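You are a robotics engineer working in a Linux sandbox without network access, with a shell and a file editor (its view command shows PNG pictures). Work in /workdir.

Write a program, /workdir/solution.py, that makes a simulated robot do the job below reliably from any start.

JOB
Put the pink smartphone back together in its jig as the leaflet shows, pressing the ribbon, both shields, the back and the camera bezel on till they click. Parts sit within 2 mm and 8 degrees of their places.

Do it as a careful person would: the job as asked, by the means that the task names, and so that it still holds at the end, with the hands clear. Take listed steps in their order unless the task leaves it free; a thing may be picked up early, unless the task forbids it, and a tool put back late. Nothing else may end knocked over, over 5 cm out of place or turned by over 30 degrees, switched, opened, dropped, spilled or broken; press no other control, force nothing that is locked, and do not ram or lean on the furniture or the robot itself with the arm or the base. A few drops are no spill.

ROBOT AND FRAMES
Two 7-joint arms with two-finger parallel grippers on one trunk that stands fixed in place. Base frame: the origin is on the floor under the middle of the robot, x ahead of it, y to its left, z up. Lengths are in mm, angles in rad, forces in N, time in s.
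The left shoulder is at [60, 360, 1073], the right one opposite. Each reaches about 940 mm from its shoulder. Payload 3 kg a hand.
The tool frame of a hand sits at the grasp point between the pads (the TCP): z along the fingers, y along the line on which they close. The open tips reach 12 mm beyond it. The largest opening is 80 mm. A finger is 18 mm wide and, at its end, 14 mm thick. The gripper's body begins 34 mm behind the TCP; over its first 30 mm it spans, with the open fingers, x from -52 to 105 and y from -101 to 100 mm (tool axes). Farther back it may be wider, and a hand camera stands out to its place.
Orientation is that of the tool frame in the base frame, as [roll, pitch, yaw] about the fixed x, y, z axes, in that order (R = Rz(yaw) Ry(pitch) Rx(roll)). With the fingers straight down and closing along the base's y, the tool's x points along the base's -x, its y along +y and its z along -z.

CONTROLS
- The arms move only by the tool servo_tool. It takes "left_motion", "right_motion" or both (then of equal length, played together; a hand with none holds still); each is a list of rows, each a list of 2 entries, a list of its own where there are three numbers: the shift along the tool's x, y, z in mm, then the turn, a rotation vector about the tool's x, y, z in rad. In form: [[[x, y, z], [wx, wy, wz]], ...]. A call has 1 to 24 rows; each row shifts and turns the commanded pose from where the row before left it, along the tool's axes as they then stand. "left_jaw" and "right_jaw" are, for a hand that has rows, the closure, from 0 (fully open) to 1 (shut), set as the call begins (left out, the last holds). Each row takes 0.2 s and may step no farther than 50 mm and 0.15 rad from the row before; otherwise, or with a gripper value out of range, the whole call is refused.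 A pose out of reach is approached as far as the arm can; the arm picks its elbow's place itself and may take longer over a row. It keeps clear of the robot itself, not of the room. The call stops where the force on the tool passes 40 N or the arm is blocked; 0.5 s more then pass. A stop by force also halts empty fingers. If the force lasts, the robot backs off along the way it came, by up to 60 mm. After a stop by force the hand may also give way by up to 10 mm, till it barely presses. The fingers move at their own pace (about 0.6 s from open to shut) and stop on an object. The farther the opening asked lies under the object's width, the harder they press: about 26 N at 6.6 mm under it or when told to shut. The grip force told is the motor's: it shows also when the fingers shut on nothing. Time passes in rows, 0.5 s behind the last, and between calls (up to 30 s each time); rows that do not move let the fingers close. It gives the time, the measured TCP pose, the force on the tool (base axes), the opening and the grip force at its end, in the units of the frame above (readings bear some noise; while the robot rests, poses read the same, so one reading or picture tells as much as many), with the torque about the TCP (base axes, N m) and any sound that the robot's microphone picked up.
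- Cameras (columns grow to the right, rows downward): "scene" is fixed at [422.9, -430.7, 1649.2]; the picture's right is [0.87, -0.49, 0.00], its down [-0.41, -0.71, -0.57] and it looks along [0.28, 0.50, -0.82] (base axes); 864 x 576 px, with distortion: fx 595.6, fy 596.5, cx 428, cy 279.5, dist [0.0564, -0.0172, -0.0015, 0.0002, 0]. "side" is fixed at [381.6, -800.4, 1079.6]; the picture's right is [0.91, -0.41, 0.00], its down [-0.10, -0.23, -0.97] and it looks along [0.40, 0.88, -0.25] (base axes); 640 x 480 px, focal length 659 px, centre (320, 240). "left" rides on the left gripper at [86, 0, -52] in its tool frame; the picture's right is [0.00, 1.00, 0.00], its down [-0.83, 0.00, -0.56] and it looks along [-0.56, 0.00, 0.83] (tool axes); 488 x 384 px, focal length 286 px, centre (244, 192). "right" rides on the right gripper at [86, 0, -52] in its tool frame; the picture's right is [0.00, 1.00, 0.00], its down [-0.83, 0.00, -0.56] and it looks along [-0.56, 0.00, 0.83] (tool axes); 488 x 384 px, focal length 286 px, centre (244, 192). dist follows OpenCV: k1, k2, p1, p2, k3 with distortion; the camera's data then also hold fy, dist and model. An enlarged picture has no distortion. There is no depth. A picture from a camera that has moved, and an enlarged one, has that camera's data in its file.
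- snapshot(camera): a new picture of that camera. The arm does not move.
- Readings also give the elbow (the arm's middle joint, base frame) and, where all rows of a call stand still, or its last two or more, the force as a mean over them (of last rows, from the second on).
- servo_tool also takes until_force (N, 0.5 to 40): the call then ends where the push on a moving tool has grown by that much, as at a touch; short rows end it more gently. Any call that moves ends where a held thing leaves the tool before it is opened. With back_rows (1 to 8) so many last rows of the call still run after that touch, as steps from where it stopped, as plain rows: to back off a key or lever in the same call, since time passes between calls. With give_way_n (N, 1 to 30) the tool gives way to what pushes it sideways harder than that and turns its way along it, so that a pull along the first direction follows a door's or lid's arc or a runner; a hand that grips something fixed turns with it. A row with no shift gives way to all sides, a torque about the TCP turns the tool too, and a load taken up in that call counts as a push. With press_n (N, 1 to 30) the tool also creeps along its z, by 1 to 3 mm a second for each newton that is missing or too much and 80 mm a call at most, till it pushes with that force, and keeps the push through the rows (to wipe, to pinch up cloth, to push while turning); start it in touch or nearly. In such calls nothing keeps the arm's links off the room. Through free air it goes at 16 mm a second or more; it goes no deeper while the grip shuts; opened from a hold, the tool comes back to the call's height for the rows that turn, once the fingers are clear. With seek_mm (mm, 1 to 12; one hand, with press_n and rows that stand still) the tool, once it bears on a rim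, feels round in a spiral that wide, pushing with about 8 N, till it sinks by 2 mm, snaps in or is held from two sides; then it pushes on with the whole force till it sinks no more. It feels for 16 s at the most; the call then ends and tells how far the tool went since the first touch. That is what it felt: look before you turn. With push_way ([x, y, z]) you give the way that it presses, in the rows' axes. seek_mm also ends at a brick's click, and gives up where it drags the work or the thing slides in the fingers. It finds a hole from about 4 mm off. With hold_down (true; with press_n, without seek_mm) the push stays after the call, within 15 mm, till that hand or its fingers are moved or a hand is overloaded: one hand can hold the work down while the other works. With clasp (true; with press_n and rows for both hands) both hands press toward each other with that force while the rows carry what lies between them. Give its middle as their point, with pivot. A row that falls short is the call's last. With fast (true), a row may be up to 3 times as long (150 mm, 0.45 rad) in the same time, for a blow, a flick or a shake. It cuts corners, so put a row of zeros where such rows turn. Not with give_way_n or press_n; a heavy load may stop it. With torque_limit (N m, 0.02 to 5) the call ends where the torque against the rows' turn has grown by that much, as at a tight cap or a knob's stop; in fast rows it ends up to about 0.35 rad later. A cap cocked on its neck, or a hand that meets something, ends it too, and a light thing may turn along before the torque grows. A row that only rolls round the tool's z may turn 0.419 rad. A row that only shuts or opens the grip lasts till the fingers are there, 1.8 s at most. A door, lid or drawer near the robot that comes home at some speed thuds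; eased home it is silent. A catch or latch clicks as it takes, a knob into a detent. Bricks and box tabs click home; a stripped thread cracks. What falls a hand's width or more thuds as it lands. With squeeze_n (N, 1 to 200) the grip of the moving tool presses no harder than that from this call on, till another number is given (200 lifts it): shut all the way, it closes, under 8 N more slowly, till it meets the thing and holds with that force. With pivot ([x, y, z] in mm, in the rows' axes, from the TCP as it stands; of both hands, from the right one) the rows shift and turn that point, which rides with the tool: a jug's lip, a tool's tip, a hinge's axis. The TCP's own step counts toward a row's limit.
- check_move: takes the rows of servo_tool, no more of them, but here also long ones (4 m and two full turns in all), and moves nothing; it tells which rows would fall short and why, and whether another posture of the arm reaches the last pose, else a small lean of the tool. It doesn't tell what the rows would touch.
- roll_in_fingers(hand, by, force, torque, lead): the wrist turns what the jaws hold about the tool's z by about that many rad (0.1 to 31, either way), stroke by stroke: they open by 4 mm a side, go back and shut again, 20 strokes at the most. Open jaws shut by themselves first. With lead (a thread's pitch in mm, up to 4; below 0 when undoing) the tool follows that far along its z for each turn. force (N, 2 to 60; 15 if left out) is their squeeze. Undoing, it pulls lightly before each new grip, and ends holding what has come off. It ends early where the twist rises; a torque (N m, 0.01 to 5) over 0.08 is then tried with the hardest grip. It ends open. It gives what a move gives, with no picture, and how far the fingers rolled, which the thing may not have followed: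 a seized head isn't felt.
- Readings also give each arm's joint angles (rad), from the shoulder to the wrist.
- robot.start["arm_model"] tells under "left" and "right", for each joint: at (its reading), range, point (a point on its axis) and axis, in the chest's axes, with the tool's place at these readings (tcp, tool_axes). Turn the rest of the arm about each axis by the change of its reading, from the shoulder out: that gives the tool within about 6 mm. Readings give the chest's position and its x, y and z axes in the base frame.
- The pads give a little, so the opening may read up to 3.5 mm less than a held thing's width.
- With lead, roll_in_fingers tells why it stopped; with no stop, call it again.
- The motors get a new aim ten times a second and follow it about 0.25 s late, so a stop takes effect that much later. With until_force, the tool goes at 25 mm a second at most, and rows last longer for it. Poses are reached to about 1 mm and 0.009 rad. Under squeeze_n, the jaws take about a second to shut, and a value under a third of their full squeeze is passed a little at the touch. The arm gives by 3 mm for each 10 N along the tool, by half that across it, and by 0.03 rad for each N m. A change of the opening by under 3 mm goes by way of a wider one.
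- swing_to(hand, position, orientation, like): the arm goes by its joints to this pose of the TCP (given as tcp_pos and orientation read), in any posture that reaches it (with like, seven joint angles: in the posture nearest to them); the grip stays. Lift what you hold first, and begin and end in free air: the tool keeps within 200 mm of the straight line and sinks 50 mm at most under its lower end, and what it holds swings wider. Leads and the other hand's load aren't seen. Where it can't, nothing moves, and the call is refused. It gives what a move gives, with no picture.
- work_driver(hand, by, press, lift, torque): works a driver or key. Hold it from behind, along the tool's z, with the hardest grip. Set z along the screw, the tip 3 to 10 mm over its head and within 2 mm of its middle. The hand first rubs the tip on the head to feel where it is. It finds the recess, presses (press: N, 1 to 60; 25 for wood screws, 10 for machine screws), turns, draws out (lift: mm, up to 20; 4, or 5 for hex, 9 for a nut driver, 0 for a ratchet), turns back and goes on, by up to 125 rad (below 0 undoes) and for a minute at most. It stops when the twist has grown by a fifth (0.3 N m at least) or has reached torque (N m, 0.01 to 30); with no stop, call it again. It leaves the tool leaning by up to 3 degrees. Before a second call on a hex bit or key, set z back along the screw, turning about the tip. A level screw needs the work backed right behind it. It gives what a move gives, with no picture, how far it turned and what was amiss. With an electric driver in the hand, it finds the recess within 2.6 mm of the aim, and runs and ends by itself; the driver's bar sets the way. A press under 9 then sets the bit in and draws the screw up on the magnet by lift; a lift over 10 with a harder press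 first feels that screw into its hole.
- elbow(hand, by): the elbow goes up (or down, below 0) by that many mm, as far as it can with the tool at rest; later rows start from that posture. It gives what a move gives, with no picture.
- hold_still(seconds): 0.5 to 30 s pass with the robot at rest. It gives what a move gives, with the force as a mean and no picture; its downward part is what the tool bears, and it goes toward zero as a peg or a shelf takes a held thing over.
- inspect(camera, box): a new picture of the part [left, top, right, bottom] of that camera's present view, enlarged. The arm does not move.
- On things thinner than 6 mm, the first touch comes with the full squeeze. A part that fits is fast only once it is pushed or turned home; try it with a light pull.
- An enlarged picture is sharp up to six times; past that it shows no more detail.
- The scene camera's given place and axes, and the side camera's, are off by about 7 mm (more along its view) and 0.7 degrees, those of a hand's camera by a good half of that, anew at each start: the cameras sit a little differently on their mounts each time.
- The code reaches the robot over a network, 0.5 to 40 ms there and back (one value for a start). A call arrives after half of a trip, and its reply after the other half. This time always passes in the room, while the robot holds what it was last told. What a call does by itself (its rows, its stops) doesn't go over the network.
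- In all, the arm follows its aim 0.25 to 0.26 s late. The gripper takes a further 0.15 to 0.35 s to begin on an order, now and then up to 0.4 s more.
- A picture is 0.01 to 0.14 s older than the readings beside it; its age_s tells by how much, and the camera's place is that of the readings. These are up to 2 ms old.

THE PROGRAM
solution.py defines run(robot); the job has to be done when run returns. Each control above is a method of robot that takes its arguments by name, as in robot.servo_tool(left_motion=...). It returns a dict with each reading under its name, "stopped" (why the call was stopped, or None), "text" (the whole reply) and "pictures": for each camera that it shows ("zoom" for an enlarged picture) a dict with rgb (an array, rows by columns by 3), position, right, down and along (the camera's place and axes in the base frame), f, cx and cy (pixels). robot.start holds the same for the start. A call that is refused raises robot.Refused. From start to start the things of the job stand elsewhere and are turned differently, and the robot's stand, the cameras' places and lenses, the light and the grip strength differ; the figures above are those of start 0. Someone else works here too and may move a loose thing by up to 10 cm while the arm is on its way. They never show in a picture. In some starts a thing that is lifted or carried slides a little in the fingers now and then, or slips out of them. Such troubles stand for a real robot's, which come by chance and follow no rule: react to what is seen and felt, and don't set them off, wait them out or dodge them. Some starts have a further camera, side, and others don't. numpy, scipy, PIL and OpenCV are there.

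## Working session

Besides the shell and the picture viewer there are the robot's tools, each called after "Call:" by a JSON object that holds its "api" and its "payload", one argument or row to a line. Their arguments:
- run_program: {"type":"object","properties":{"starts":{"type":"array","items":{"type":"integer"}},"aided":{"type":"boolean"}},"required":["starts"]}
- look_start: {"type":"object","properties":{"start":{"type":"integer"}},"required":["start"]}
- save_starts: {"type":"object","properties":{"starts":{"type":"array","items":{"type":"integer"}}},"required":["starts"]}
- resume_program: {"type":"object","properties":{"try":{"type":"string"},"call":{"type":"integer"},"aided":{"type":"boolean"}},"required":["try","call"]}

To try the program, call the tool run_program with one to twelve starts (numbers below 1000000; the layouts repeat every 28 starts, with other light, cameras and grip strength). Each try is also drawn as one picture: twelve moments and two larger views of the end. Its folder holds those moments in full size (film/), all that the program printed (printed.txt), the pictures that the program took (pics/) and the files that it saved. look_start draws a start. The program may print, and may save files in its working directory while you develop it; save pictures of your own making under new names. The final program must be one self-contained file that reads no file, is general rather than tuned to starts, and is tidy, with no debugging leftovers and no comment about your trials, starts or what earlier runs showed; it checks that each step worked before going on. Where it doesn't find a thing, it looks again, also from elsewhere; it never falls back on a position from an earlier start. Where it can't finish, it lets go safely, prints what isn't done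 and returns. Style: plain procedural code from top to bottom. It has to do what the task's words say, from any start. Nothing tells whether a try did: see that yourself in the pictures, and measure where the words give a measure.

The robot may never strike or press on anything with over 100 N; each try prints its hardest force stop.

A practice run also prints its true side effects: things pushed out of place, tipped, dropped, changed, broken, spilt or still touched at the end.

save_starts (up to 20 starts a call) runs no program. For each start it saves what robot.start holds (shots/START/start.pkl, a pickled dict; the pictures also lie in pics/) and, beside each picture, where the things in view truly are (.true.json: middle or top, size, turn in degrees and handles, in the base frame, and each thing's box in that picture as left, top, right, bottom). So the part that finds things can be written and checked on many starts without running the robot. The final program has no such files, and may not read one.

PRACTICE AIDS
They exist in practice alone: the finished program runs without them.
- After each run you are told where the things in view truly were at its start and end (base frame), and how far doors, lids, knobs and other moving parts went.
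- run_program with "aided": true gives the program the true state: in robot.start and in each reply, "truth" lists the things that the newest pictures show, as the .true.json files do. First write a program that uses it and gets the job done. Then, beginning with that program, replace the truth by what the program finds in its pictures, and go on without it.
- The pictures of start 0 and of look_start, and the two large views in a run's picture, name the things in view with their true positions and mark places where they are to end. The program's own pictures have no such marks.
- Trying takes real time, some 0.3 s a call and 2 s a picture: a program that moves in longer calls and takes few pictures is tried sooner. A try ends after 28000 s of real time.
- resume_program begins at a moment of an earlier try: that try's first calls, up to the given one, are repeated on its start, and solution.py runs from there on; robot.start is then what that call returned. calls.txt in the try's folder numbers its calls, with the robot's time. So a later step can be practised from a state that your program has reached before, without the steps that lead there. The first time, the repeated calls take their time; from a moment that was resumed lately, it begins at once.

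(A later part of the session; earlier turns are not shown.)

```bash
cd /workdir && cat f/1data.py && cat src/dev.py && cat src/st1.py
```

```text
import cv2
import numpy as np
from scipy.optimize import least_squares
from scipy.spatial.transform import Rotation

# ---------------------------------------------------------------- the kit
# A thing's frame has its origin in the middle of its underside (the chassis: of its deck), x towards
# the phone's top and z up.
# Each part, in the leaflet's order: length, width, height, its place in the chassis' frame, the
# height of the fingertips over its underside, and in how many turns it looks the same.
PARTS = {'logic board': (30, 40, 2.3, (37.5, -8, -2), -.4, 1),
         'gold camera': (10, 10, 5.2, (42, 21, -2), 1.3, 4),
         'silver camera': (12, 12, 5.2, (57, 21, -2), 1.3, 4),
         'earpiece': (7, 14, 3.2, (60.5, -1, -2), .6, 2),
         'black camera': (8, 8, 3.9, (60, -20, -2), .6, 4),
         'socket board': (16, 26, 2.3, (-56, 2, -2), -.4, 1),
         'loudspeaker': (17, 14, 3.7, (-55.5, -20.5, -2), .8, 2),
         'coin motor': (10, 10, 3.4, (-56, 23, -2), .6, 360),
         'battery': (62, 56, 3.6, (-12, 0, -2), .6, 1),
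         'ribbon': (85, 10, .6, (-12.5, 0, 2.3), -1, 2),
         'lower shield': (20, 60, 3, (-56, 0, 0), .2, 1),
         'upper shield': (45, 44, 3, (43.4, -8, 0), .2, 1),
         'back': (138, 66, 5, (0, 0, 0), .5, 1),
         'bezel': (31, 17, 2.7, (49.9, 21.1, 3.8), .3, 2)}
CLICKING = ('ribbon', 'lower shield', 'upper shield', 'back', 'bezel')
TABLE, POSTS, DECK = 740, 13, 19  # the table's height; over it the boards' posts and the chassis' deck

# Outlines from above: x, y, length, width (0: a circle), z of the foot, z of the top, contrast,
# corner radius, colour. Contrast is 1 where the inside is darker, -1 where it is lighter, -2 where
# it is less pink, 0 where it may be either, and None where the edge isn't used for measuring.
BLACK, DARK, STEEL, WHITE = (18, 18, 22), (50, 50, 55), (160, 160, 162), (215, 215, 215)
GOLD, COPPER, RED, PINK = (190, 145, 45), (190, 112, 58), (175, 50, 45), (190, 45, 100)
OUTLINES = {
    'chassis': [(0, 0, 138, 66, 0, 0, None, 9, PINK), (0, 0, 135.05, 63.05, 0, .8, -2, 9, (135, 138, 145))] + [
        (*place[:2], length + .6, (width + .6) * (turns < 360), 0, 0, 1, 1.2, (60, 62, 68))
        for length, width, _, place, _, turns in PARTS.values() if place[2] < 0] + [
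        (37.5, -7.9, 16, 23.6, -2, -2, -1, 1.5, COPPER), (-11.95, 14.56, 47.6, 9.1, -2, -2, -1, 1.5, WHITE),
        (-11.95, -14.72, 47.6, 9.1, -2, -2, -1, 1.5, WHITE)],
    'logic board': [(0, 0, 30, 40, .3, 1.1, 0, 1.5, (40, 78, 145)), (-11.05, 8, 4.5, 9.5, 2.15, 2.15, -1, .6, WHITE),
                    (-11.05, 8, 1.5, 7.45, 2.3, 2.3, 1, .4, DARK), (5, -8, 15.7, 19.7, 2.15, 2.25, 0, 1, STEEL),
                    (7, 11, 11, 11, 1.55, 1.8, 0, 1, DARK), (-9.6, -10, 6.8, 11.7, 1.95, 1.95, 0, 1, COPPER)],
    'socket board': [(0, 0, 15.9, 25.9, .1, 1.05, 0, 1.2, (50, 135, 80)), (4.5, -2, 4.45, 9.45, 2.15, 2.15, -1, .6, WHITE),
                     (4.5, -2, 1.5, 7.45, 2.3, 2.3, 1, .4, DARK), (-3, 8, 2.7, 3.7, 1.95, 1.95, 0, .7, GOLD),
                     (-4.5, -2, 7, 8.5, 2.3, 2.3, None, 1, STEEL)],
    'loudspeaker': [(0, 0, 16.8, 13.8, .45, 2.95, 1, 1.5, DARK), (0, 0, 12.95, 9.7, 3.7, 3.7, -1, 1, COPPER)],
    'silver camera': [(0, 0, 11.8, 11.8, .8, 3.7, 0, 1.2, STEEL), (0, 0, 9.47, 0, 4.4, 5.2, 1, 0, DARK),
                      (0, 0, 6.55, 0, 5.15, 5.15, 1, 0, BLACK)],
    'gold camera': [(0, 0, 9.8, 9.8, .8, 3.7, 0, 1.2, GOLD), (0, 0, 7.48, 0, 4.4, 5.2, 1, 0, DARK),
                    (0, 0, 5.16, 0, 5.15, 5.15, 1, 0, BLACK)],
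    'black camera': [(0, 0, 7.8, 7.8, .2, 2.5, 1, 1.2, DARK), (0, 0, 3.83, 0, 3.87, 3.87, 1, 0, DARK)],
    'earpiece': [(0, 0, 6.8, 13.8, .4, 2.5, 0, 1.2, RED), (0, 0, 4.15, 10.5, 3.2, 3.2, 0, .8, (150, 140, 135))],
    'coin motor': [(0, 0, 9.8, 0, .2, 3.1, 0, 0, STEEL), (0, 0, 7.17, 0, 3.35, 3.35, 0, 0, (65, 105, 185))],
    'bezel': [(0, 0, 30, 16, 2.66, 2.66, 1, 4.6, BLACK), (7.3, 0, 9.1, 0, 2.72, 2.72, -1, 0, DARK),
              (-7.3, 0, 9.1, 0, 2.72, 2.72, -1, 0, DARK)],
    'battery': [(0, 0, 62, 56, 3.3, 3.4, 0, 2, (180, 180, 182)), (27.8, 0, 6.4, 56, 3.6, 3.6, None, 0, GOLD),
                (-21.2, -11.55, 8.75, 23.05, 3.62, 3.62, -1, 1, STEEL)],
    'ribbon': [(0, 0, 85, 10, .6, .6, 0, 9, COPPER), (39, 0, 6.9, 9.9, -.4, -.4, 0, 1, STEEL),
               (-39, 0, 6.9, 9.9, -.4, -.4, 0, 1, STEEL)],
    'upper shield': [(0, 0, 44.9, 44, 2.85, 2.95, 0, 6.5, STEEL), (-7, 0, 22, 34, 3, 3, 1, 1, DARK),
                     (17.05, 7, 3, 12, 3, 3, 0, .6, RED)],
    'lower shield': [(0, 0, 20, 60, 2.7, 3, 0, 6, (40, 42, 46)), (0, -20.5, 12, 10, 3.3, 3.3, -1, 1, STEEL),
                     (-6, 7.7, 3.05, 32, 3.25, 3.25, -1, 1.4, GOLD), (0, 22.2, 10, 3, 3.25, 3.25, None, 0, GOLD)],
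    'back': [(0, 0, 138, 66, 4.2, 5, 0, 11, PINK), (49.9, 21.1, 28.2, 14.2, 4.8, 4.8, 0, 3.5, (70, 95, 95))]}


import pickle, time
np.set_printoptions(precision=2, suppress=True, linewidth=200)
COUNT = [0]
def say(*a):
    print('%5.0f' % now['reading']['time_s'], *[np.round(x, 2) if isinstance(x, (float, np.floating, np.ndarray)) else x for x in a], flush=True)
def note(name, view, outlines=None, T=None, share=0, more=()):
    im = np.clip(view['image'][..., ::-1], 0, 255).astype('u1').copy()
    raw = im.copy()
    for k, (o, t) in enumerate(([(outlines, T)] if outlines else []) + list(more)):
        for p in contour(view, o, t)[1]:
            cv2.circle(im, tuple(np.round(p * 16).astype(int)), 10, ((0, 255, 0), (0, 0, 255), (255, 255, 0))[k % 3], -1, cv2.LINE_AA, 4)
    im = im[::-1, ::-1].copy(); cv2.putText(im, '%.2f' % share, (440, 378), 0, .5, (0, 255, 255), 1)
    n = 'n%03d_%s' % (COUNT[0], name.replace(' ', '')); COUNT[0] += 1
    cv2.imwrite(n + '.jpg', im)
    pickle.dump((dict(view, image=cv2.imencode('.png', raw)[1]), T, more), open(n + '.pkl', 'wb'))
def show(d):
    return np.r_[d[:3], np.degrees(d[3:])]
TRUE = {'logic board': 'blue logic board', 'socket board': 'green socket board', 'loudspeaker': 'loudspeaker module', 'silver camera': 'large silver camera', 'gold camera': 'gold wide camera', 'black camera': 'small black camera', 'earpiece': 'red earpiece', 'coin motor': 'coin motor', 'bezel': 'camera bezel', 'battery': 'silver flat battery', 'ribbon': 'orange ribbon strip', 'upper shield': 'steel upper shield', 'lower shield': 'black lower shield', 'back': 'pink back shell', 'chassis': 'pink phone chassis'}
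def truth(reading, name, z):
    t = [t for t in reading['truth'] if t['name'] == TRUE[name]][0]
    return level(t['centre'][0], t['centre'][1], z, np.radians(t['yaw'] + 90))
_play = play
def play(robot, hand, rows, jaw=None, **options):
    r = _play(robot, hand, rows, jaw, **options)
    if r.get('heard') or r['stopped']: say('   !', r.get('heard'), (r['stopped'] or '')[:150], tool(hand)[:3, 3], r[hand + '_grip_width'])
    return r
CAML = np.array([[0.008191536531562954, -0.8266908780389821, -0.5625419992288477, 82.67265007444793], [0.9999622056884502, 0.008410964557011428, 0.0022006521557247504, -1.005959303005742], [0.0029122617544697148, -0.5625387650637957, 0.8267285325498165, -44.202013358042194], [0.0, 0.0, 0.0, 1.0]])
def resume(robot):
    now['reading'] = robot.start if 'left_tcp_pos' in robot.start else robot.hold_still(seconds=.5)
    now['camera']['left'] = CAML
    now['camera']['right'] = frame((-2.85, -1.5, -.25)) @ MOUNT @ frame(turn=(-.002, .0048, -.0005))
    now['gaps']['left'] = [np.array([-.2, -.7, .2, -.0007, 0, 0])] * 10
    now['gaps']['right'] = [np.array([0, -.35, -.05, -.0007, 0, 0])] * 10
    return level(668.97, -18.79, 759.1, -.0032)
AT = {'logic board': (755.9, 283), 'socket board': (755.5, 219), 'loudspeaker': (755, 165), 'silver camera': (694, 289), 'gold camera': (693.6, 231), 'black camera': (693.3, 173), 'earpiece': (638, 289.5), 'coin motor': (637.7, 231.5), 'bezel': (637, 173.6),
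      'battery': (810.7, -158.3), 'ribbon': (795.4, -234), 'upper shield': (716.8, -156.4), 'lower shield': (673.6, -219.5), 'back': (760, -317.3)}

TALL = {'logic board': 2.3, 'socket board': 3, 'loudspeaker': 3.7, 'silver camera': 5.2, 'gold camera': 5.2, 'black camera': 3.9, 'earpiece': 3.2, 'coin motor': 3.4, 'bezel': 2.8, 'battery': 3.6, 'ribbon': .3, 'upper shield': 3, 'lower shield': 3.3, 'back': 5}
now['placed'] = {}
def size(name):
    o = OUTLINES[name][0]; return o[2], o[3] or o[2]
def body(name, T):
    L, W = size(name); return (T, (-L / 2 - .1, -W / 2 - .1, 0), (L / 2 + .1, W / 2 + .1, TALL[name] - .3))
def grip_pose(T, lean, depth, along=0):
    # lowest finger corner at height depth over the part's underside
    return T @ level(along + (9 * np.cos(lean) - 12 * np.sin(lean)) * .55, 0, depth + 12 * np.cos(lean) + 9 * np.sin(lean)) @ leaning(lean)
def settle(robot, hand, goal, H, half, tol, ztol, tries=25, shake=1.5):
    """Nudge till the frame H in the hand reads within tol of goal."""
    for k in range(tries):
        e = apart(tool(hand) @ H, goal)
        miss = max(abs(e[0]) + abs(e[5]) * half[1], abs(e[1]) + abs(e[5]) * half[0])
        if miss < tol + .008 * k and abs(e[2]) < ztol and np.abs(e[3:]).max() < .012: return k
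        e[3:] *= np.abs(e[3:]) > .0052
        e[:3] *= np.where(np.abs(e[:3]) > 1.2, .9, .6)
        to = tool(hand) @ H @ frame(e[:3], e[3:]) @ np.linalg.inv(H)
        if k % 2 and tol < .5: move(robot, hand, raised(to, shake), to)
        else: move(robot, hand, to, step=2)
    return tries
def phone(view, C, held=(), spread=(.3, .3, .08, .001, .001, .003), shift=0):
    v = dict(view, screens=view['screens'] + [body(n, C @ T) for n, T in now['placed'].items()] + list(held))
    if shift: C = search(v, OUTLINES['chassis'], C, shift, .03)
    C, sh = refine(v, OUTLINES['chassis'], C, spread, (4, 3, 2, 2))
    return C, sh, v
def pick(robot, h, name, lean, depth, squeeze=8, along=0):
    L, W = size(name); O = OUTLINES[name]; span = max(L, W * .8) + 10
    T = level(*AT[name], 753.1, -.005 if h == 'left' else -.02)
    G = grip_pose(T, lean, depth, along)
    move(robot, h, raised(tool(h), 25), raised(G, 40), raised(G, 22), jaw=min(80, W + 14), squeeze_n=squeeze)
    v = shoot(robot, h, T[:3, 3], span + 6); T, sh = locate(v, O, T, 6); note('see' + name, v, O, T, sh)
    if name == 'coin motor': T = level(*T[:3, 3])
    G = grip_pose(T, lean, depth, along)
    move(robot, h, raised(G, 2), step=5); n = settle(robot, h, G, np.eye(4), (0, 0), .6, .55); e0 = show(apart(T, T @ np.linalg.inv(G) @ tool(h))); e0 = tool(h)[:3, 3] - G[:3, 3]
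    r = play(robot, h, [STILL] * 7, jaw=W - 2.5, squeeze_n=squeeze)
    v = shoot(robot, h, T[:3, 3], span)
    d = apart(G, v['tool']); T1 = T.copy(); T1[:3, :3] = level(0, 0, 0, yaw_of(v['tool'])) [:3, :3]; T1 = T1 @ frame((0, apart(T1, v['tool'])[1], 0))
    T2, sh = locate(v, O, T1, 1.5, 0, (1, .15, .08, .002, .002, .002)); note('shut' + name, v, O, T2, sh)
    H = np.linalg.inv(v['tool']) @ T2
    say('pick', name, n, e0, 'w', r[h + '_grip_width'], r[h + '_grasp_force'], 'moved', show(apart(T, T2)), 'Hy', H[1, 3], sh)
    move(robot, h, raised(tool(h), 20), step=5)
    return H
HELD = (.3, .15, .05, .002, .01, .002)
def lowest(G):
    return carry(G, [(x, 0, 12) for x in (-9, 9)])[:, 2].min()
def place(robot, h, name, H, C, goal, floor=.8, off=(0, 0), tol=.2, rest=2):
    L, W = size(name); O = OUTLINES[name]; span = max(L, W * .8) + 30
    G = C @ goal @ np.linalg.inv(H)
    move(robot, h, raised(G, 40), raised(G, 20))
    v = shoot(robot, h, carry(C, (goal[0, 3] * .6, 0, 0)), 80); C, sh, v = phone(v, C, [body(name, v['tool'] @ H)], LYING, 3); note('ch' + name, v, OUTLINES['chassis'], C, sh)
    drop = max(rest, C[2, 3] + floor - lowest(G)) + .85
    move(robot, h, raised(C @ goal @ np.linalg.inv(H), drop + 3), step=5)
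    for k in range(4):
        aim = C @ frame((*off, drop)) @ goal
        n = settle(robot, h, aim, H, (L / 2, W / 2), tol, .65)
        v = shoot(robot, h, (tool(h) @ H)[:3, 3], span)
        T, s1 = locate(v, O, v['tool'] @ H, 1, 0, HELD); C2, s2, v2 = phone(v, C, [body(name, T)])
        note('hover' + name, v, O, T, s1); note('hoverc' + name, v2, OUTLINES['chassis'], C2, s2)
        e = apart(C2 @ goal, T)
        say(' hover', n, show(e), 'slip', show(apart(v['tool'] @ H, T))[[0, 1, 4]], 'dC', show(apart(C, C2))[[0, 1, 2, 5]], s1, s2, now['reading'][h + '_wrist_force'][2])
        if np.abs(e[:2] - off).max() < tol + .08: break
        H = np.linalg.inv(v['tool']) @ T; C = C2
    r = play(robot, h, [STILL] * 4, jaw=min(80, W + 4))
    move(robot, h, raised(tool(h), 25), step=5)
    check(robot, h, name, C, goal)
    return C
def check(robot, h, name, C, goal):
    L, W = size(name); O = OUTLINES[name]; span = max(L, W * .8) + 30
    v = shoot(robot, h, (C @ goal)[:3, 3], span)
    C, s2, v2 = phone(v, C, [body(name, C @ goal)])
    T, s1 = locate(v, O, C @ goal, 4, .1, (2, 2, .02, .002, .002, .1)); T3, s3 = refine(v, O, T, (2, 2, .7, .1, .1, .1)); note('after' + name, v, O, T, s1)
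    say(' AFTER', name, show(apart(C @ goal, T))[[0, 1, 5]], s1, 'free', show(apart(C @ goal, T3)), s3, s2)
    now['placed'][name] = goal
    return T
def stylus(P, lean):
    """Tool frame with the lowest edge of the shut fingers at P's origin."""
    return P @ leaning(lean) @ frame((9, 0, -12))
def extra(r):
    return {k: v for k, v in r.items() if k not in KEYS and v is not None}, r['stopped']
KEYS = ['stopped', 'text', 'time_s', 'chest position', 'chest axes', 'pictures', 'truth'] + [h + k for h in ('left', 'right') for k in ('_tcp_pos', '_orientation', '_wrist_force', '_wrist_torque', '_grip_width', '_grasp_force', '_joint angles', '_elbow', " joints allow a turn about the tool's z of")]
def press(robot, h, C, u, v, z, forces, lean=.25, flat=False):
    G = C @ level(u, v, z + 12) @ leaning(0) if flat else stylus(C @ level(u, v, z), lean)
    move(robot, h, raised(tool(h), 5), raised(G, 12), jaw=0); move(robot, h, raised(G, 3), step=3)
    for f in forces:
        r = play(robot, h, [STILL] * 6, press_n=f, push_way=(tool(h)[:3, :3].T @ [0, 0, -1]).tolist())
        say('press', u, v, f, 'at', tool(h)[:3, 3] - G[:3, 3], r[h + '_wrist_force'], extra(r))
    r = move(robot, h, raised(tool(h), 12), step=5); say('up', tool(h)[:3, 3] - G[:3, 3], extra(r))
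```

```bash
cd /workdir && cat t6.py && cat src/e1.py && cat src/e11.py && cat src/e13.py && cat mont.py off.py
```

```text
import glob,pickle,time,sys
s=open('src/core.py').read()
exec(s); exec(open('src/dev.py').read()); exec(open('f/1data.py').read())
def ld(f):
    v,T,more=pickle.load(open(f,'rb')); v['image']=cv2.imdecode(v['image'],1)[...,::-1].astype('f4').copy(); return v,T
def tones(image):
    r, g, b = np.log(image + 30).transpose(2, 0, 1)
    return np.dstack([(r + g + b) / 3, 1.5 * (r - g), (r + g) / 2 - b]).astype('f4')
def painted(name, scale):
    _, _, length, width = OUTLINES[name][0][:4]
    x, y = np.meshgrid(*[(np.arange(4 * n) - 2 * n + .5) / 4 / scale for n in (round((side + 6) * scale) for side in (length, width or length))])
    image = np.full((*x.shape, 3), 165 if max(length,width) < 42 else 110, 'f4')
    for u, v, length, width, _, _, _, corner, colour in OUTLINES[name]:
        corner = min(corner / 2, length / 4, width / 4) if width else length / 2
        dx, dy = abs(x - u) - length / 2 + corner, abs(y - v) - (width or length) / 2 + corner
        image[np.hypot(np.maximum(dx, 0), np.maximum(dy, 0)) <= corner + 1e-6] = colour
    return cv2.GaussianBlur(tones(cv2.resize(image, None, fx=.25, fy=.25, interpolation=cv2.INTER_AREA)), (0, 0), .7)
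def spot(view, name, z):
    size = max(OUTLINES[name][0][2:4]); scale = 4.5 / size ** .45
    turns = PARTS[name][5] if name in PARTS else 1
    pattern = painted(name, scale); power = (pattern.var((0, 1)) * pattern[..., 0].size).sum()
    H, W = view['image'].shape[:2]
    corners = on_plane(view, [(0, 0), (W, 0), (0, H), (W, H)], z)
    zoom = view['f'] / (view['eye'][2, 3] - z) / scale
    image = tones(cv2.GaussianBlur(view['image'], (0, 0), .5 * zoom))
    grid = np.dstack(np.meshgrid(np.arange(2, W, 4), np.arange(2, H, 4)))
    hidden = screened(view, on_plane(view, grid, z).reshape(-1, 3)).reshape(grid.shape[:2])
    plain = np.median(image, (0, 1))
    image[cv2.resize(hidden.astype('u1'), (W, H), interpolation=cv2.INTER_NEAREST) > 0] = plain
    best = (0, None)
    count = int(np.ceil(np.pi * size * scale / 2 / turns))
    for yaw in np.arange(count) * 2 * np.pi / turns / count:
        T = level(0, 0, z, yaw); c = carry(np.linalg.inv(T), corners)
        T = T @ frame((*c.min(0)[:2], 0)); extent = np.maximum((np.ptp(c, axis=0)[:2] * scale).astype(int), pattern.shape[1::-1])
        square = np.array([(0, 0), (1, 0), (0, 1), (1, 1)]) * extent
        warp = cv2.getPerspectiveTransform(project(view, carry(T, np.c_[square / scale, np.zeros(4)])).astype('f4'), square.astype('f4'))
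        flat = cv2.warpPerspective(image, warp, tuple(map(int, extent)), borderValue=plain.tolist())
        score = cv2.matchTemplate(flat, pattern, cv2.TM_CCOEFF_NORMED) * np.clip(cv2.matchTemplate(flat, pattern, cv2.TM_CCOEFF) / power / .6, 0, 1)
        _, top, _, where = cv2.minMaxLoc(score)
        if top > best[0]:
            best = (top, T @ frame((*((np.array(where) + (np.array(pattern.shape[1::-1]) - 1) / 2) / scale), 0)))
    return best
if __name__=='__main__':
  res={}
  for d in sorted(glob.glob('runs/029_start*')):
    tr=pickle.load(open(d+'/truth.pkl','rb')); V=[ld(f)[0] for f in sorted(glob.glob(d+'/n*.pkl'))]
    t0=time.time(); line=[]
    for name in ['chassis']+list(PARTS):
        if TRUE[name] not in tr: continue
        t=tr[TRUE[name]]; size=max(OUTLINES[name][0][2:4])
        idx=[0,1] if name=='chassis' else [7] if size>42 else [2,3,4,5,6] if size>25 else [3,4,5,6]
        good,bad=0,0; by=None
        for i in idx:
            sc,T=spot(V[i],name,759 if name=='chassis' else 753+PARTS[name][2]*.8)
            if T is None: continue
            per=360/(PARTS[name][5] if name in PARTS else 1)
            dy=(np.degrees(yaw_of(T))-t['yaw']-90+per/2)%per-per/2
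            if np.linalg.norm(T[:2,3]-t['centre'][:2])<14:
                if sc>good: good,by=sc,dy
            else: bad=max(bad,sc)
        res.setdefault(name,[]).append('%2d/%2d%s'%(good*100,bad*100,'(%d)'%by if by is not None and abs(by)>8 else ''))
    print(d,round(time.time()-t0,1),end='; ',flush=True)
  print()
  for n in res: print('%-14s'%n,' '.join(res[n]))

def flip(robot, hand):
    s = 1 if hand == 'left' else -1
    for k in (0, 1, 2):
        move(robot, hand, level(500, s * 300, 1000, np.pi - s * k * np.pi / 2 * .999) @ leaning(0))
def run(robot):
    now['reading'] = robot.start
    C = level(765, -20, 759)
    flip(robot, 'right'); flip(robot, 'left')
    h = 'left'
    move(robot, h, level(650, 100, 900) @ leaning(.3))
    C = calibrate(robot, h, C, [(0, .75), (.7, .2), (0, .1), (-.7, .3), (-1.3, .2), (-.4, .55)])
    # pull the jig
    G = C @ level(-15, 0, 9, 0) @ leaning(.35)
    move(robot, h, raised(G, 25), jaw=80)
    v = shoot(robot, h, G[:3, 3], 110); C, sh = locate(v, OUTLINES['chassis'], C); note('pre', v, OUTLINES['chassis'], C, sh)
    G = C @ level(-15, 0, 9, 0) @ leaning(.35)
    r = move(robot, h, G, step=5, until_force=5); say('down', show(apart(G, tool(h))), r['stopped'])
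    r = play(robot, h, [STILL] * 7, jaw=0, squeeze_n=12); say('shut', r[h + '_grip_width'], r[h + '_grasp_force'], r[h + '_wrist_force'])
    v = shoot(robot, h, G[:3, 3], 110); note('grip', v, OUTLINES['chassis'], C)
    for k in range(2):
        r = move(robot, h, frame((-50, 0, 0)) @ tool(h), step=8); say('pull', tool(h)[:3, 3], r['stopped'], r[h + '_wrist_force'], r[h + '_grip_width'])
    r = play(robot, h, [STILL] * 4, jaw=80)
    move(robot, h, raised(tool(h), 30), step=10)
    C = frame((-100, 0, 0)) @ C
    v = shoot(robot, h, C[:3, 3], 110); C2, sh = locate(v, OUTLINES['chassis'], C, 8); note('post', v, OUTLINES['chassis'], C2, sh); say('chassis', show(apart(C, C2)), sh)
    print(repr(now['camera']['left'].tolist()), C2.tolist())
def spy(robot, o, P, span, tag, O=None, T=None):
    v = shoot(robot, o, P, span); v['screens'] = []; note(tag, v, O, T)
def push(robot, h, G, top, step=1.0):
    move(robot, h, raised(G, 15), jaw=0); move(robot, h, raised(G, 3.5), step=3)
    down = tool(h)[:3, :3].T @ [0, 0, -1.]; gone = 0; log = []
    while gone < 24:
        r = play(robot, h, [[(down * step).tolist(), [0, 0, 0]], STILL, STILL]); gone += step
        log.append('%.1f:%.0f%s' % (tool(h)[2, 3] - G[2, 3], r[h + '_mean force'][2], r.get('heard', '')))
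        if r[h + '_mean force'][2] > top or r['stopped']: break
    xy = tool(h)[:2, 3] - G[:2, 3]; f = r[h + '_mean force']
    for k in range(4):
        r = play(robot, h, [[(-down * (gone + 2) / 4).tolist(), [0, 0, 0]], STILL, STILL])
        log.append('%.1f:%.0f%s' % (tool(h)[2, 3] - G[2, 3], r[h + '_mean force'][2], r.get('heard', '')))
    say('push', xy, f, ' '.join(log))
    move(robot, h, raised(tool(h), 22), jaw=50, step=10)
def run(robot):
    C = resume(robot); h = 'left'
    for name, depth in (('logic board', -.4), ('socket board', -.4)):
        H = pick(robot, h, name, .25, depth)
        C = place(robot, h, name, H, C, level(*POCKETS[name][:2], -2), tol=.25)
    move(robot, h, raised(tool(h), 40), level(560, 350, 900, 1.5) @ leaning(0))
    look_from(robot, 'left', carry(C, (-12, 0, 2)), 1.57, -.68, 255)
    h = 'right'; move(robot, h, level(650, -250, 850) @ leaning(.25)); name = 'battery'
    H = pick(robot, h, name, .25, .7, 10)
    C = place(robot, h, name, H, C, level(*POCKETS[name][:2], -2), tol=.3)
    for name, goal, lean, depth, along, floor, top, spans in (
            ('ribbon', level(-12.5, 0, 2.15), .15, -.6, 0, 1.8, 2.75, (-48, 22)), ('lower shield', level(-56, 0, 0), .25, .5, 0, .8, 3, (-56,)),
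            ('upper shield', level(43.5, -8, 0), .25, .5, -12, .8, 3, (43,)), ('back', level(0, 0, 0), .25, 1, 0, -5, 5, (-50, 50))):
        H = pick(robot, h, name, lean, depth, 10, along)
        C = place(robot, h, name, H, C, goal, floor=floor, tol=.3, rest=1.5)
        for u in spans: spy(robot, 'left', carry(C, (u, 0, 2)), 50, 'spyloose')
        push(robot, h, C @ level(*goal[:2, 3], top + 12) @ leaning(0), 15 if name == 'ribbon' else 28)
        for u in spans: spy(robot, 'left', carry(C, (u, 0, 2)), 50, 'spypressed')
        now['placed'].pop(name); check(robot, h, name, C, goal)
    print(C.tolist())
def run(robot):
    now['reading'] = robot.start
    for h, s in (('right', -1), ('left', 1)):
        P = level(480, s * 340, 1000) @ leaning(.3)
        try:
            now['reading'] = r = robot.swing_to(hand=h, position=P[:3, 3].tolist(), orientation=Rotation.from_matrix(P[:3, :3]).as_euler('xyz').tolist(), like=[0, -.3, 0, 2.6, 0, .5, -3.14])
            say(h, r['stopped'], show(apart(P, tool(h))).round(), r[h + '_joint angles'])
        except robot.Refused as x: print('refused', x)
    out = []; tr = {t['name']: t for t in robot.start['truth']}
    for h, y in (('left', 30), ('left', 295), ('right', -250)):
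        if h == 'right': move(robot, 'left', level(480, 340, 1000) @ leaning(.3))
        P = np.array([735, y, 753.]); 
        r = look_from(robot, h, P, 0, .6, 330); say(h, tool(h)[:3, 3], r[h + '_joint angles'])
        for d, span in (((0, 0), 500), ((72, 95), 175), ((72, -95), 175), ((-72, 95), 175), ((-72, -95), 175))[:1 if y == 30 else 5] + ((((20, 0), 300),) if y == 30 else ()):
            v = shoot(robot, h, P + (*d, 0), span); note('s%d' % y, v)
        tr.update({t['name']: t for t in robot.snapshot(camera=h)['truth']})
    pickle.dump(tr, open('truth.pkl', 'wb'))
import cv2,numpy as np,sys,glob,os
# mont.py out cols files...
def M(fs,w,o,size=None):
    a=[cv2.imread(f) for f in fs]
    h,wd=a[0].shape[:2]
    if size: wd,h=size
    b=[]
    for f,i in zip(fs,a):
        i=cv2.resize(i,(wd,h),interpolation=cv2.INTER_AREA); cv2.putText(i,os.path.basename(f)[:-4],(4,14),0,0.5,(0,255,255),1); b.append(i)
    b+= [b[0]*0]*(-len(b)%w)
    cv2.imwrite('/workdir/v/'+o+'.png',np.vstack([np.hstack(b[i:i+w]) for i in range(0,len(b),w)]))
if __name__=='__main__':
    sz=os.environ.get('SZ')
    M(sys.argv[3:],int(sys.argv[2]),sys.argv[1],tuple(map(int,sz.split('x'))) if sz else None)
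exec(open('/workdir/src/core.py').read()); exec(open('/workdir/src/dev.py').read()); exec(open('/workdir/src/st1.py').read())
def ld(f):
    v,T,more=pickle.load(open(f,'rb')); v['image']=cv2.imdecode(v['image'],1)[...,::-1].astype('f4').copy(); return v,T
```

View /workdir/start0/pics/000_scene.png

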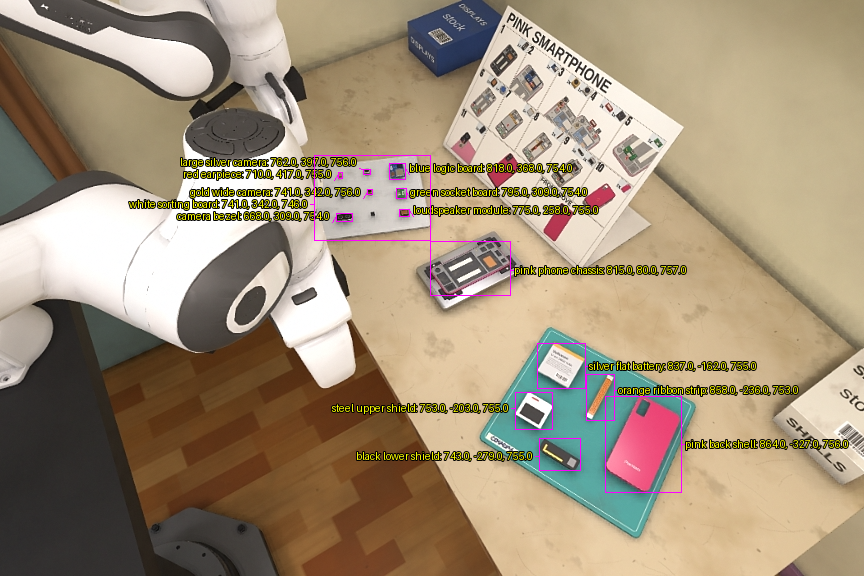

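```bash
cd /workdir && ls runs | tr '\n' ' '; ls v | tr '\n' ' '; ls runs/029_start0 runs/026*; cat runs/026*/printed.txt | head -80
```

```text
003_start0 004_start0 005_start0 006_start0 007_start0 008_start8 009_start8 010_start8 011_start36 011_start8 012_start1 013_start1 014_start1 015_start1 016_start1 017_start1 018_start1 019_start1 020_start1 021_start1 022_start1 023_start1 024_start1 025_start1 026_start1 027_start1 028_start1 029_start12 029_start14 029_start18 029_start20 029_start22 029_start25 029_start26 029_start27 029_start5 029_start6 029_start7 029_start9 a.png b.png c.png d.png m0.png m1.png m2.png m_back.png m_bat.png m_bez.png m_blk.png m_coin.png m_ear.png m_gold.png m_lo.png m_logic.png m_rib.png m_sil.png m_sock.png m_spk.png m_up.png runs/026_start1:
calls.txt
film
film.png
n000_seelogicboard.jpg
n000_seelogicboard.pkl
n001_shutlogicboard.jpg
n001_shutlogicboard.pkl
n002_chlogicboard.jpg
n002_chlogicboard.pkl
n003_hoverlogicboard.jpg
n003_hoverlogicboard.pkl
n004_hoverclogicboard.jpg
n004_hoverclogicboard.pkl
n005_hoverlogicboard.jpg
n005_hoverlogicboard.pkl
n006_hoverclogicboard.jpg
n006_hoverclogicboard.pkl
n007_afterlogicboard.jpg
n007_afterlogicboard.pkl
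n008_seesocketboard.jpg
n008_seesocketboard.pkl
n009_shutsocketboard.jpg
n009_shutsocketboard.pkl
n010_chsocketboard.jpg
n010_chsocketboard.pkl
n011_hoversocketboard.jpg
n011_hoversocketboard.pkl
n012_hovercsocketboard.jpg
n012_hovercsocketboard.pkl
n013_hoversocketboard.jpg
n013_hoversocketboard.pkl
n014_hovercsocketboard.jpg
n014_hovercsocketboard.pkl
n015_aftersocketboard.jpg
n015_aftersocketboard.pkl
n016_seebattery.jpg
n016_seebattery.pkl
n017_shutbattery.jpg
n017_shutbattery.pkl
n018_chbattery.jpg
n018_chbattery.pkl
n019_hoverbattery.jpg
n019_hoverbattery.pkl
n020_hovercbattery.jpg
n020_hovercbattery.pkl
n021_afterbattery.jpg
n021_afterbattery.pkl
n022_seeribbon.jpg
n022_seeribbon.pkl
n023_shutribbon.jpg
n023_shutribbon.pkl
n024_chribbon.jpg
n024_chribbon.pkl
n025_hoverribbon.jpg
n025_hoverribbon.pkl
n026_hovercribbon.jpg
n026_hovercribbon.pkl
n027_afterribbon.jpg
n027_afterribbon.pkl
n028_spyloose.jpg
n028_spyloose.pkl
n029_spyloose.jpg
n029_spyloose.pkl
n030_spypressed.jpg
n030_spypressed.pkl
n031_spypressed.jpg
n031_spypressed.pkl
n032_afterribbon.jpg
n032_afterribbon.pkl
n033_seelowershield.jpg
n033_seelowershield.pkl
n034_shutlowershield.jpg
n034_shutlowershield.pkl
n035_chlowershield.jpg
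n035_chlowershield.pkl
n036_hoverlowershield.jpg
n036_hoverlowershield.pkl
n037_hoverclowershield.jpg
n037_hoverclowershield.pkl
n038_afterlowershield.jpg
n038_afterlowershield.pkl
n039_spyloose.jpg
n039_spyloose.pkl
n040_spypressed.jpg
n040_spypressed.pkl
n041_afterlowershield.jpg
n041_afterlowershield.pkl
n042_seeuppershield.jpg
n042_seeuppershield.pkl
n043_shutuppershield.jpg
n043_shutuppershield.pkl
n044_chuppershield.jpg
n044_chuppershield.pkl
n045_hoveruppershield.jpg
n045_hoveruppershield.pkl
n046_hovercuppershield.jpg
n046_hovercuppershield.pkl
n047_afteruppershield.jpg
n047_afteruppershield.pkl
n048_spyloose.jpg
n048_spyloose.pkl
n049_spypressed.jpg
n049_spypressed.pkl
n050_afteruppershield.jpg
n050_afteruppershield.pkl
n051_seeback.jpg
n051_seeback.pkl
n052_shutback.jpg
n052_shutback.pkl
n053_chback.jpg
n053_chback.pkl
n054_hoverback.jpg
n054_hoverback.pkl
n055_hovercback.jpg
n055_hovercback.pkl
n056_hoverback.jpg
n056_hoverback.pkl
n057_hovercback.jpg
n057_hovercback.pkl
n058_afterback.jpg
n058_afterback.pkl
n059_spyloose.jpg
n059_spyloose.pkl
n060_spyloose.jpg
n060_spyloose.pkl
n061_spypressed.jpg
n061_spypressed.pkl
n062_spypressed.jpg
n062_spypressed.pkl
n063_afterback.jpg
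n063_afterback.pkl
pics
printed.txt
solution.py
   58 pick logic board 2 [-0.29  0.29  0.35] w 39.2 10.8 moved [0.21 0.24 0.04 0.07 0.05 0.11] Hy -0.08 0.89
   69  hover 5 [ 0.35 -0.14  3.1   0.1   0.21  0.22] slip [0.05 0.   0.03] dC [ 0.02  0.08  0.04 -0.03] 0.96 0.97 -0.3
   84  hover 13 [-0.08  0.15  3.21  0.14  0.22  0.24] slip [-0.01 -0.    0.01] dC [-0.08 -0.07  0.04 -0.01] 0.94 0.98 0.1
   87  AFTER logic board [-0.17 -0.06  0.05] 0.9 free [-0.32 -0.06 -0.22 -0.14  0.4   0.14] 0.9 1.0
   96 pick socket board 1 [ 0.4  -0.23  0.63] w 25.7 5.2 moved [-0.25 -0.42  0.01 -0.03  0.   -0.14] Hy -0.07 0.87
  105  hover 3 [ 0.03 -0.36  4.45 -0.05  0.01 -0.21] slip [ 0.01 -0.01  0.01] dC [-0.05  0.13  0.03 -0.02] 0.83 0.99 0.8
  109  hover 4 [-0.03 -0.03  3.34 -0.05  0.25 -0.24] slip [-0.04 -0.    0.24] dC [-0.03 -0.1   0.01  0.01] 0.8 1.0 0.2
  113  AFTER socket board [ 0.22 -0.04 -0.05] 0.86 free [ 0.14 -0.04 -0.08 -0.24  0.52 -0.01] 0.87 0.98
  130 pick battery 2 [-0.13  0.25  0.3 ] w 55.3 11.3 moved [-0.18  0.12  0.08 -0.01  0.11 -0.1 ] Hy 0.15 1.0
  136  hover 1 [0.16 0.21 2.41 0.02 0.18 0.14] slip [ 0.07 -0.01  0.18] dC [ 0.03 -0.15  0.01  0.01] 0.98 1.0 -0.5
  140  AFTER battery [-0.55  0.04  0.03] 0.97 free [-0.65  0.04 -0.17 -0.14  0.16  0.06] 0.99 0.92
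  148 pick ribbon 1 [-0.3   0.12 -0.53] w 8.5 24.5 moved [-0.04 -0.8   0.02 -0.    0.04  0.12] Hy 0.28 0.98
  161  hover 7 [-0.07  0.2   2.07  0.23  0.14 -0.04] slip [-0.03  0.04  0.18] dC [ 0.26  0.06  0.02 -0.  ] 0.93 0.94 -0.7
  164  AFTER ribbon [-0.45  0.17 -0.11] 0.82 free [-0.4   0.18  0.3   0.12  0.6  -0.12] 0.94 0.84
  171    ! snap  [656.7 -19.7 774.6] 0.0
  185 push [ 0.82 -0.33] [-6.0, -4.16, 16.6] 3.2:-0 1.9:0 0.6:0snap 0.5:2 0.5:2 0.5:6 0.5:6 0.4:8 0.4:10 0.3:13 0.3:14 0.3:17 0.4:10 0.5:5 2.6:0 6.7:0
  187  AFTER ribbon [-0.02  0.   -0.09] 0.96 free [ 0.09  0.    0.2  -0.22  0.18 -0.09] 0.96 0.8
  199 pick lower shield 5 [-0.42  0.35  0.24] w 59.5 11.8 moved [-0.08 -0.17  0.01 -0.03 -0.   -0.18] Hy 0.17 0.89
  220  hover 16 [0.02 0.28 2.84 0.07 0.08 0.22] slip [ 0.01 -0.03  0.04] dC [-0.17  0.02  0.03 -0.02] 0.9 0.87 0.6
  224  AFTER lower shield [-0.69 -0.    0.42] 0.84 free [-0.09  0.25  0.95  0.06  0.34  0.35] 0.93 1.0
  230    ! snap  [613.5 -18.9 774.7] 0.1
  250 push [0.38 0.27] [-10.5, -5.7, 29.09] 2.0:-0 0.5:1snap 0.4:2 0.4:4 0.3:7 0.3:9 0.2:10 0.2:12 0.2:12 0.1:15 0.1:17 0.1:19 0.0:21 0.0:23 -0.2:25 -0.2:26 -0.2:29 -0.1:21 0.1:11 0.3:3 4.4:-0
  252  AFTER lower shield [ 0.29 -0.04  1.81] 0.87 free [ 0.29 -0.06  0.    0.19 -0.01  1.65] 0.86 0.71
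  261 pick upper shield 2 [-0.    0.57  0.45] w 43.6 12.0 moved [-0.13  0.45  0.07  0.01  0.06  0.06] Hy 0.14 0.96
  271  hover 5 [ 0.03  0.36  2.21  0.1   0.37 -0.07] slip [0.03 0.02 0.19] dC [ 0.09 -0.06 -0.   -0.08] 0.98 0.92 -1.7
  274  AFTER upper shield [-0.62  0.42 -0.53] 0.62 free [-0.07  0.25  1.22  0.    0.22 -0.1 ] 1.0 0.95
  282    ! snap  [713.5 -28.  774.6] 0.0
  304 push [0.5  0.42] [-13.22, -5.08, 29.83] 2.8:1 1.9:-0 1.5:1 0.3:1snap 0.2:2 0.2:4 0.1:7 0.1:7 0.1:9 0.0:11 0.0:12 -0.1:15 -0.1:16 -0.1:19 -0.2:21 -0.2:22 -0.2:24 -0.3:26 -0.3:28 -0.3:30 -0.2:21 0.1:10 0.5:1 5.2:1
  306  AFTER upper shield [-0.54  0.08 -0.36] 0.96 free [-0.27  0.07  0.3   0.02  0.07 -0.32] 1.0 0.97
  315 pick back 2 [0.15 0.07 0.55] w 65.5 11.3 moved [ 0.09  0.22 -0.   -0.   -0.01 -0.19] Hy -0.05 1.0
  338  hover 17 [ 0.39 -0.25  2.47  0.17 -0.    0.17] slip [ 0.12 -0.03  0.09] dC [0. 0. 0. 0.] 1.0 0.0 -0.5
  347  hover 9 [ 0.34 -0.23  1.8   0.17 -0.05  0.19] slip [ 0.58 -0.04 -0.02] dC [0. 0. 0. 0.] 0.84 0.0 0.1
  350  AFTER back [-0.41  0.2   0.37] 0.92 free [-0.34  0.18  0.38  0.1   0.18  0.34] 0.98 0.0
  360    ! snap  [669.7 -19.2 776. ] 0.0
  380 push [0.78 0.95] [-11.12, -7.66, 30.7] 2.3:0 1.1:0 1.1:0 0.8:1 0.7:2 -0.2:4snap -0.2:6 -0.3:8 -0.3:9 -0.3:11 -0.3:12 -0.3:13 -0.3:16 -0.3:17 -0.4:21 -0.4:21 -0.4:23 -0.4:24 -0.5:26 -0.5:31 -0.4:19 -0.2:9 -0.1:1 5.8:-0
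  381  AFTER back [-0.1   0.51  0.06] 0.99 free [-0.26  0.62 -0.52 -0.38  0.24  0.13] 1.0 0.0
[[0.9999985274186899, 0.0016080703871658112, -0.0005993914258938735, 669.6269142392174], [-0.0016081849697082732, 0.999998688680367, -0.00019073188014463087, -19.544319568404735], [0.0005990839296117797, 0.0001916955315585234, 0.9999998021756147, 759.2256204968053], [0.0, 0.0, 0.0, 1.0]]ls: cannot access 'runs/029_start0': No such file or directory
```

```bash
cd /workdir && ls runs/003_start0 runs/003_start0/pics runs/004_start0/pics runs/005_start0/pics | head -80; SZ=366x288 python3 mont.py a 4 runs/029_start5/n*.jpg; SZ=366x288 python3 mont.py b 4 runs/026_start1/n00[0-3]*.jpg runs/026_start1/n00[79]*.jpg runs/026_start1/n01[58]*.jpg runs/026_start1/n02[57]*.jpg runs/026_start1/n03[68]*.jpg runs/026_start1/n04[57]*.jpg runs/026_start1/n05[48]*.jpg
```

```text
runs/003_start0:
a.png
b.png
c.png
calls.txt
film
film.png
pics
printed.txt
solution.py

runs/003_start0/pics:
000_left.json
000_left.png
000_right.json
000_right.png
000_scene.json
000_scene.png
000_side.json
000_side.png
001_zoom.json
001_zoom.png
002_zoom.json
002_zoom.png
003_zoom.json
003_zoom.png

runs/004_start0/pics:
000_left.json
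000_left.png
000_right.json
000_right.png
000_scene.json
000_scene.png
000_side.json
000_side.png
003_right.json
003_right.png
004_zoom.json
004_zoom.png
005_zoom.json
005_zoom.png
006_zoom.json
006_zoom.png
007_zoom.json
007_zoom.png
008_zoom.json
008_zoom.png
009_zoom.json
009_zoom.png
010_zoom.json
010_zoom.png
011_zoom.json
011_zoom.png
012_zoom.json
012_zoom.png

runs/005_start0/pics:
000_left.json
000_left.png
000_right.json
000_right.png
000_scene.json
000_scene.png
000_side.json
000_side.png
004_right.json
004_right.png
005_zoom.json
005_zoom.png
006_zoom.json
006_zoom.png
007_zoom.json
007_zoom.png
008_zoom.json
008_zoom.png
009_zoom.json
009_zoom.png
010_zoom.json
010_zoom.png
```

View /workdir/v/a.png

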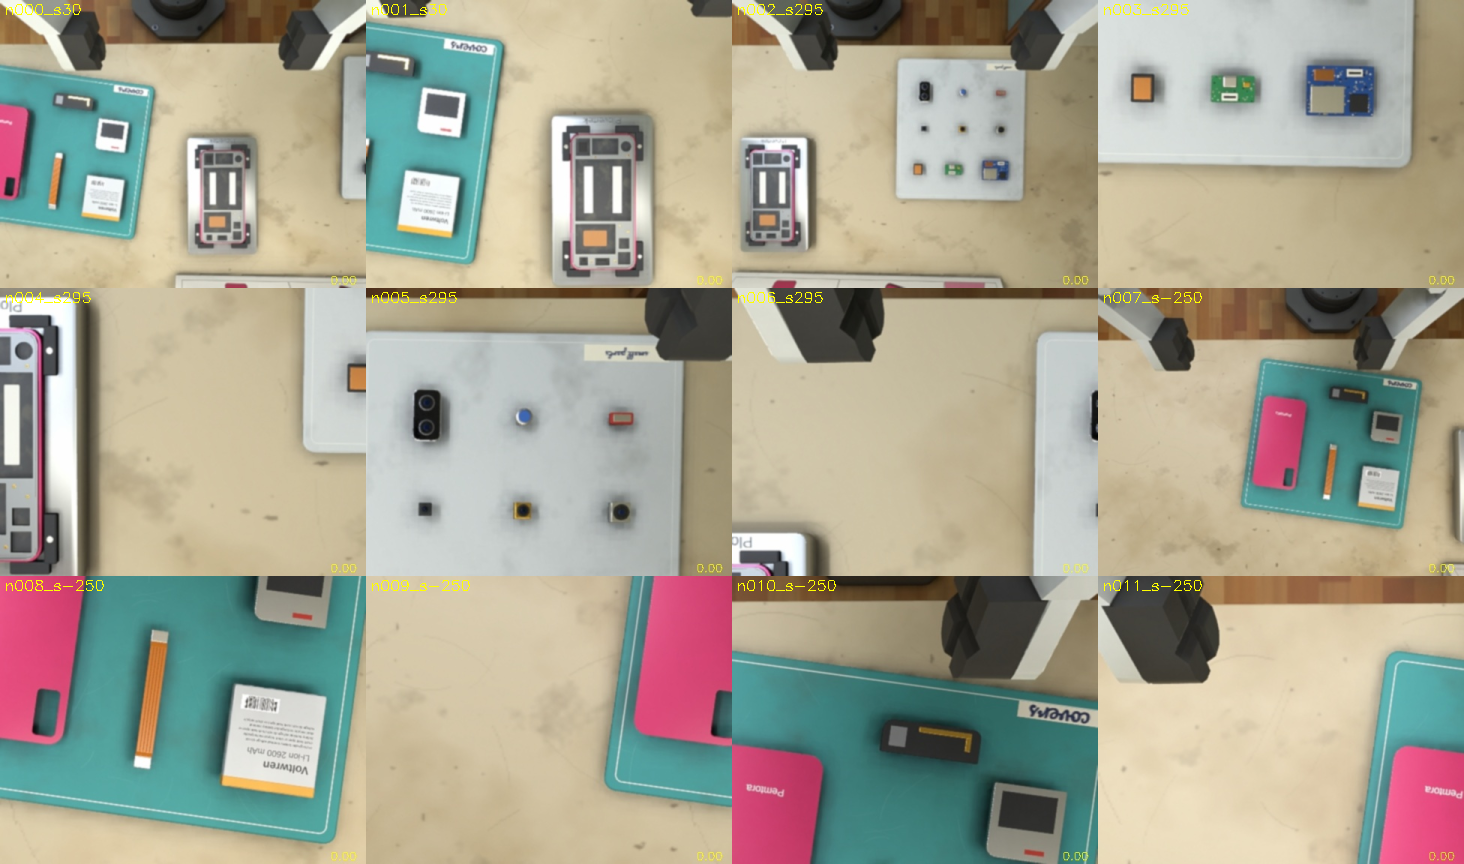

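View /workdir/v/b.png

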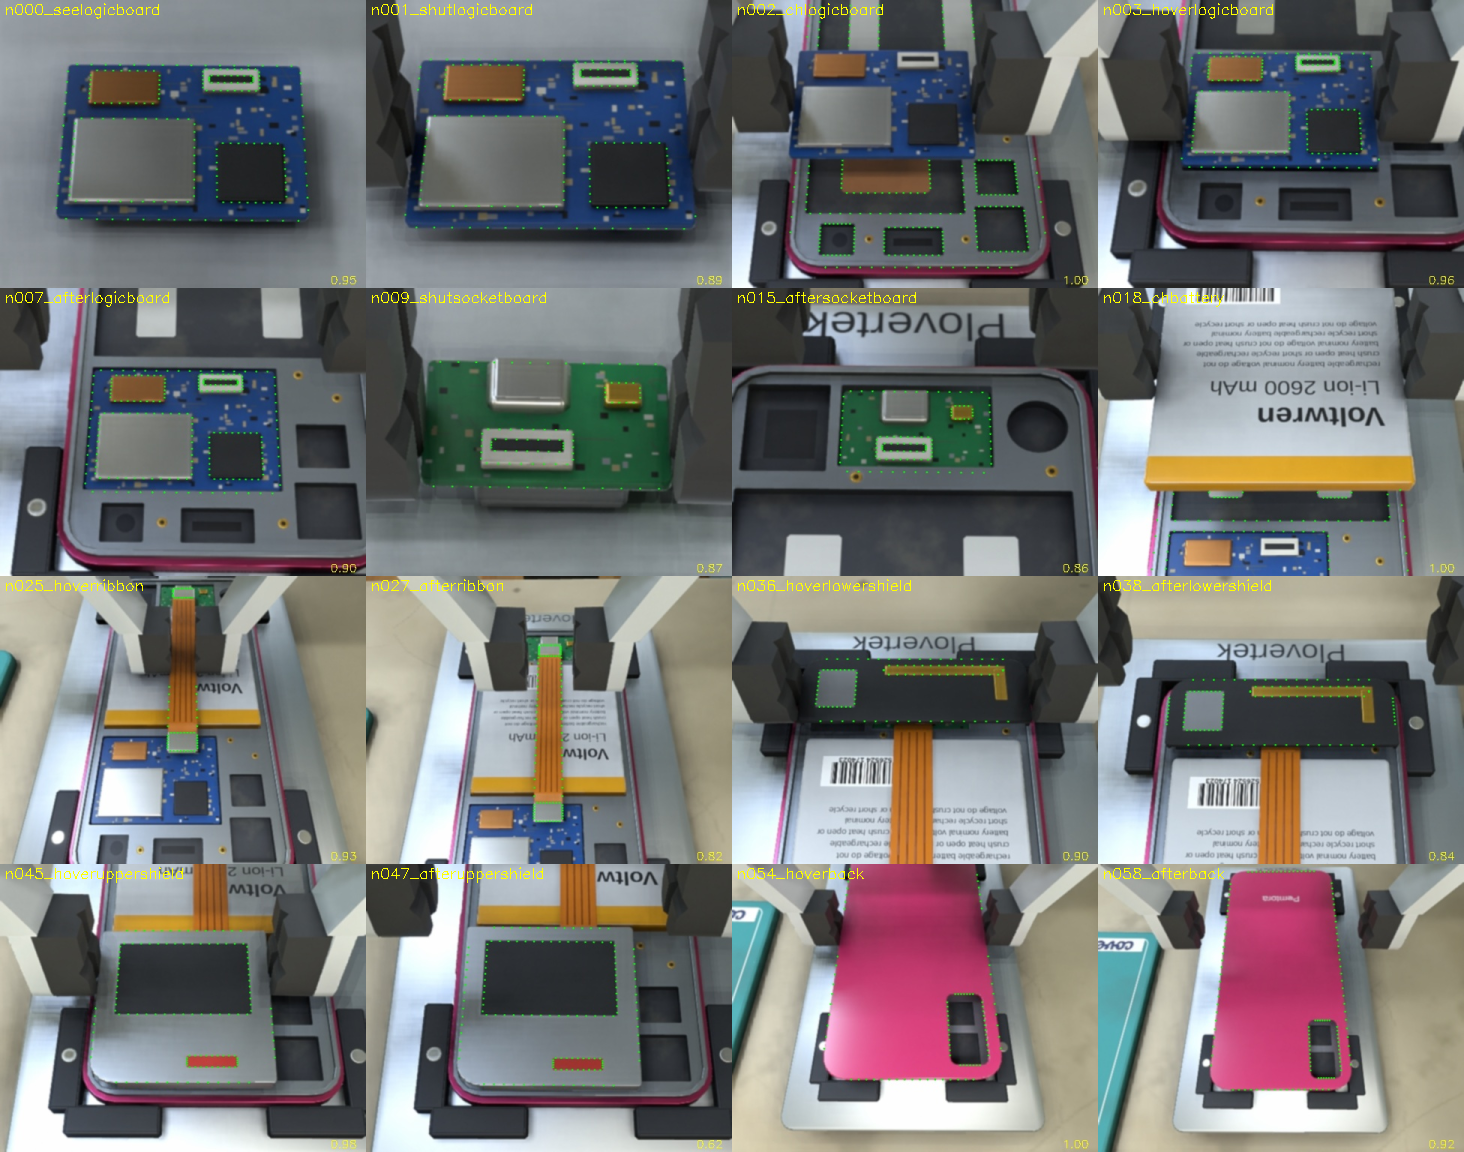

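```bash
cd /workdir && SZ=488x384 python3 mont.py a 3 runs/004_start0/pics/00[3-9]*.png runs/004_start0/pics/01[01]*.png; cat runs/026_start1/calls.txt | sed -n '1,12p;28,60p' | cut -c1-200
```

```text
1 1.6 s servo_tool
2 5.1 s servo_tool
3 8.6 s servo_tool
4 9.7 s servo_tool
5 13.2 s servo_tool
6 16.7 s servo_tool
7 18.9 s servo_tool
8 20.6 s servo_tool
9 20.6 s inspect
10 23.2 s servo_tool
11 23.2 s inspect
12 25.3 s servo_tool
28 48.2 s servo_tool
29 51.1 s servo_tool
30 51.1 s inspect
31 52.9 s servo_tool
32 53.8 s servo_tool
33 54.7 s servo_tool
34 57.8 s servo_tool
35 57.8 s inspect
36 59.7 s servo_tool
37 62.2 s servo_tool
38 62.2 s inspect
39 63.7 s servo_tool
40 64.8 s servo_tool
41 65.9 s servo_tool
42 66.8 s servo_tool
43 67.9 s servo_tool
44 68.8 s servo_tool
45 68.8 s inspect
46 70.0 s servo_tool
47 71.1 s servo_tool
48 72.0 s servo_tool
49 73.1 s servo_tool
50 74.0 s servo_tool
51 75.1 s servo_tool
52 76.0 s servo_tool
53 77.1 s servo_tool
54 78.0 s servo_tool
55 79.1 s servo_tool
56 80.8 s servo_tool
57 82.6 s servo_tool
58 83.5 s servo_tool
59 83.5 s inspect
60 85.2 s servo_tool
```

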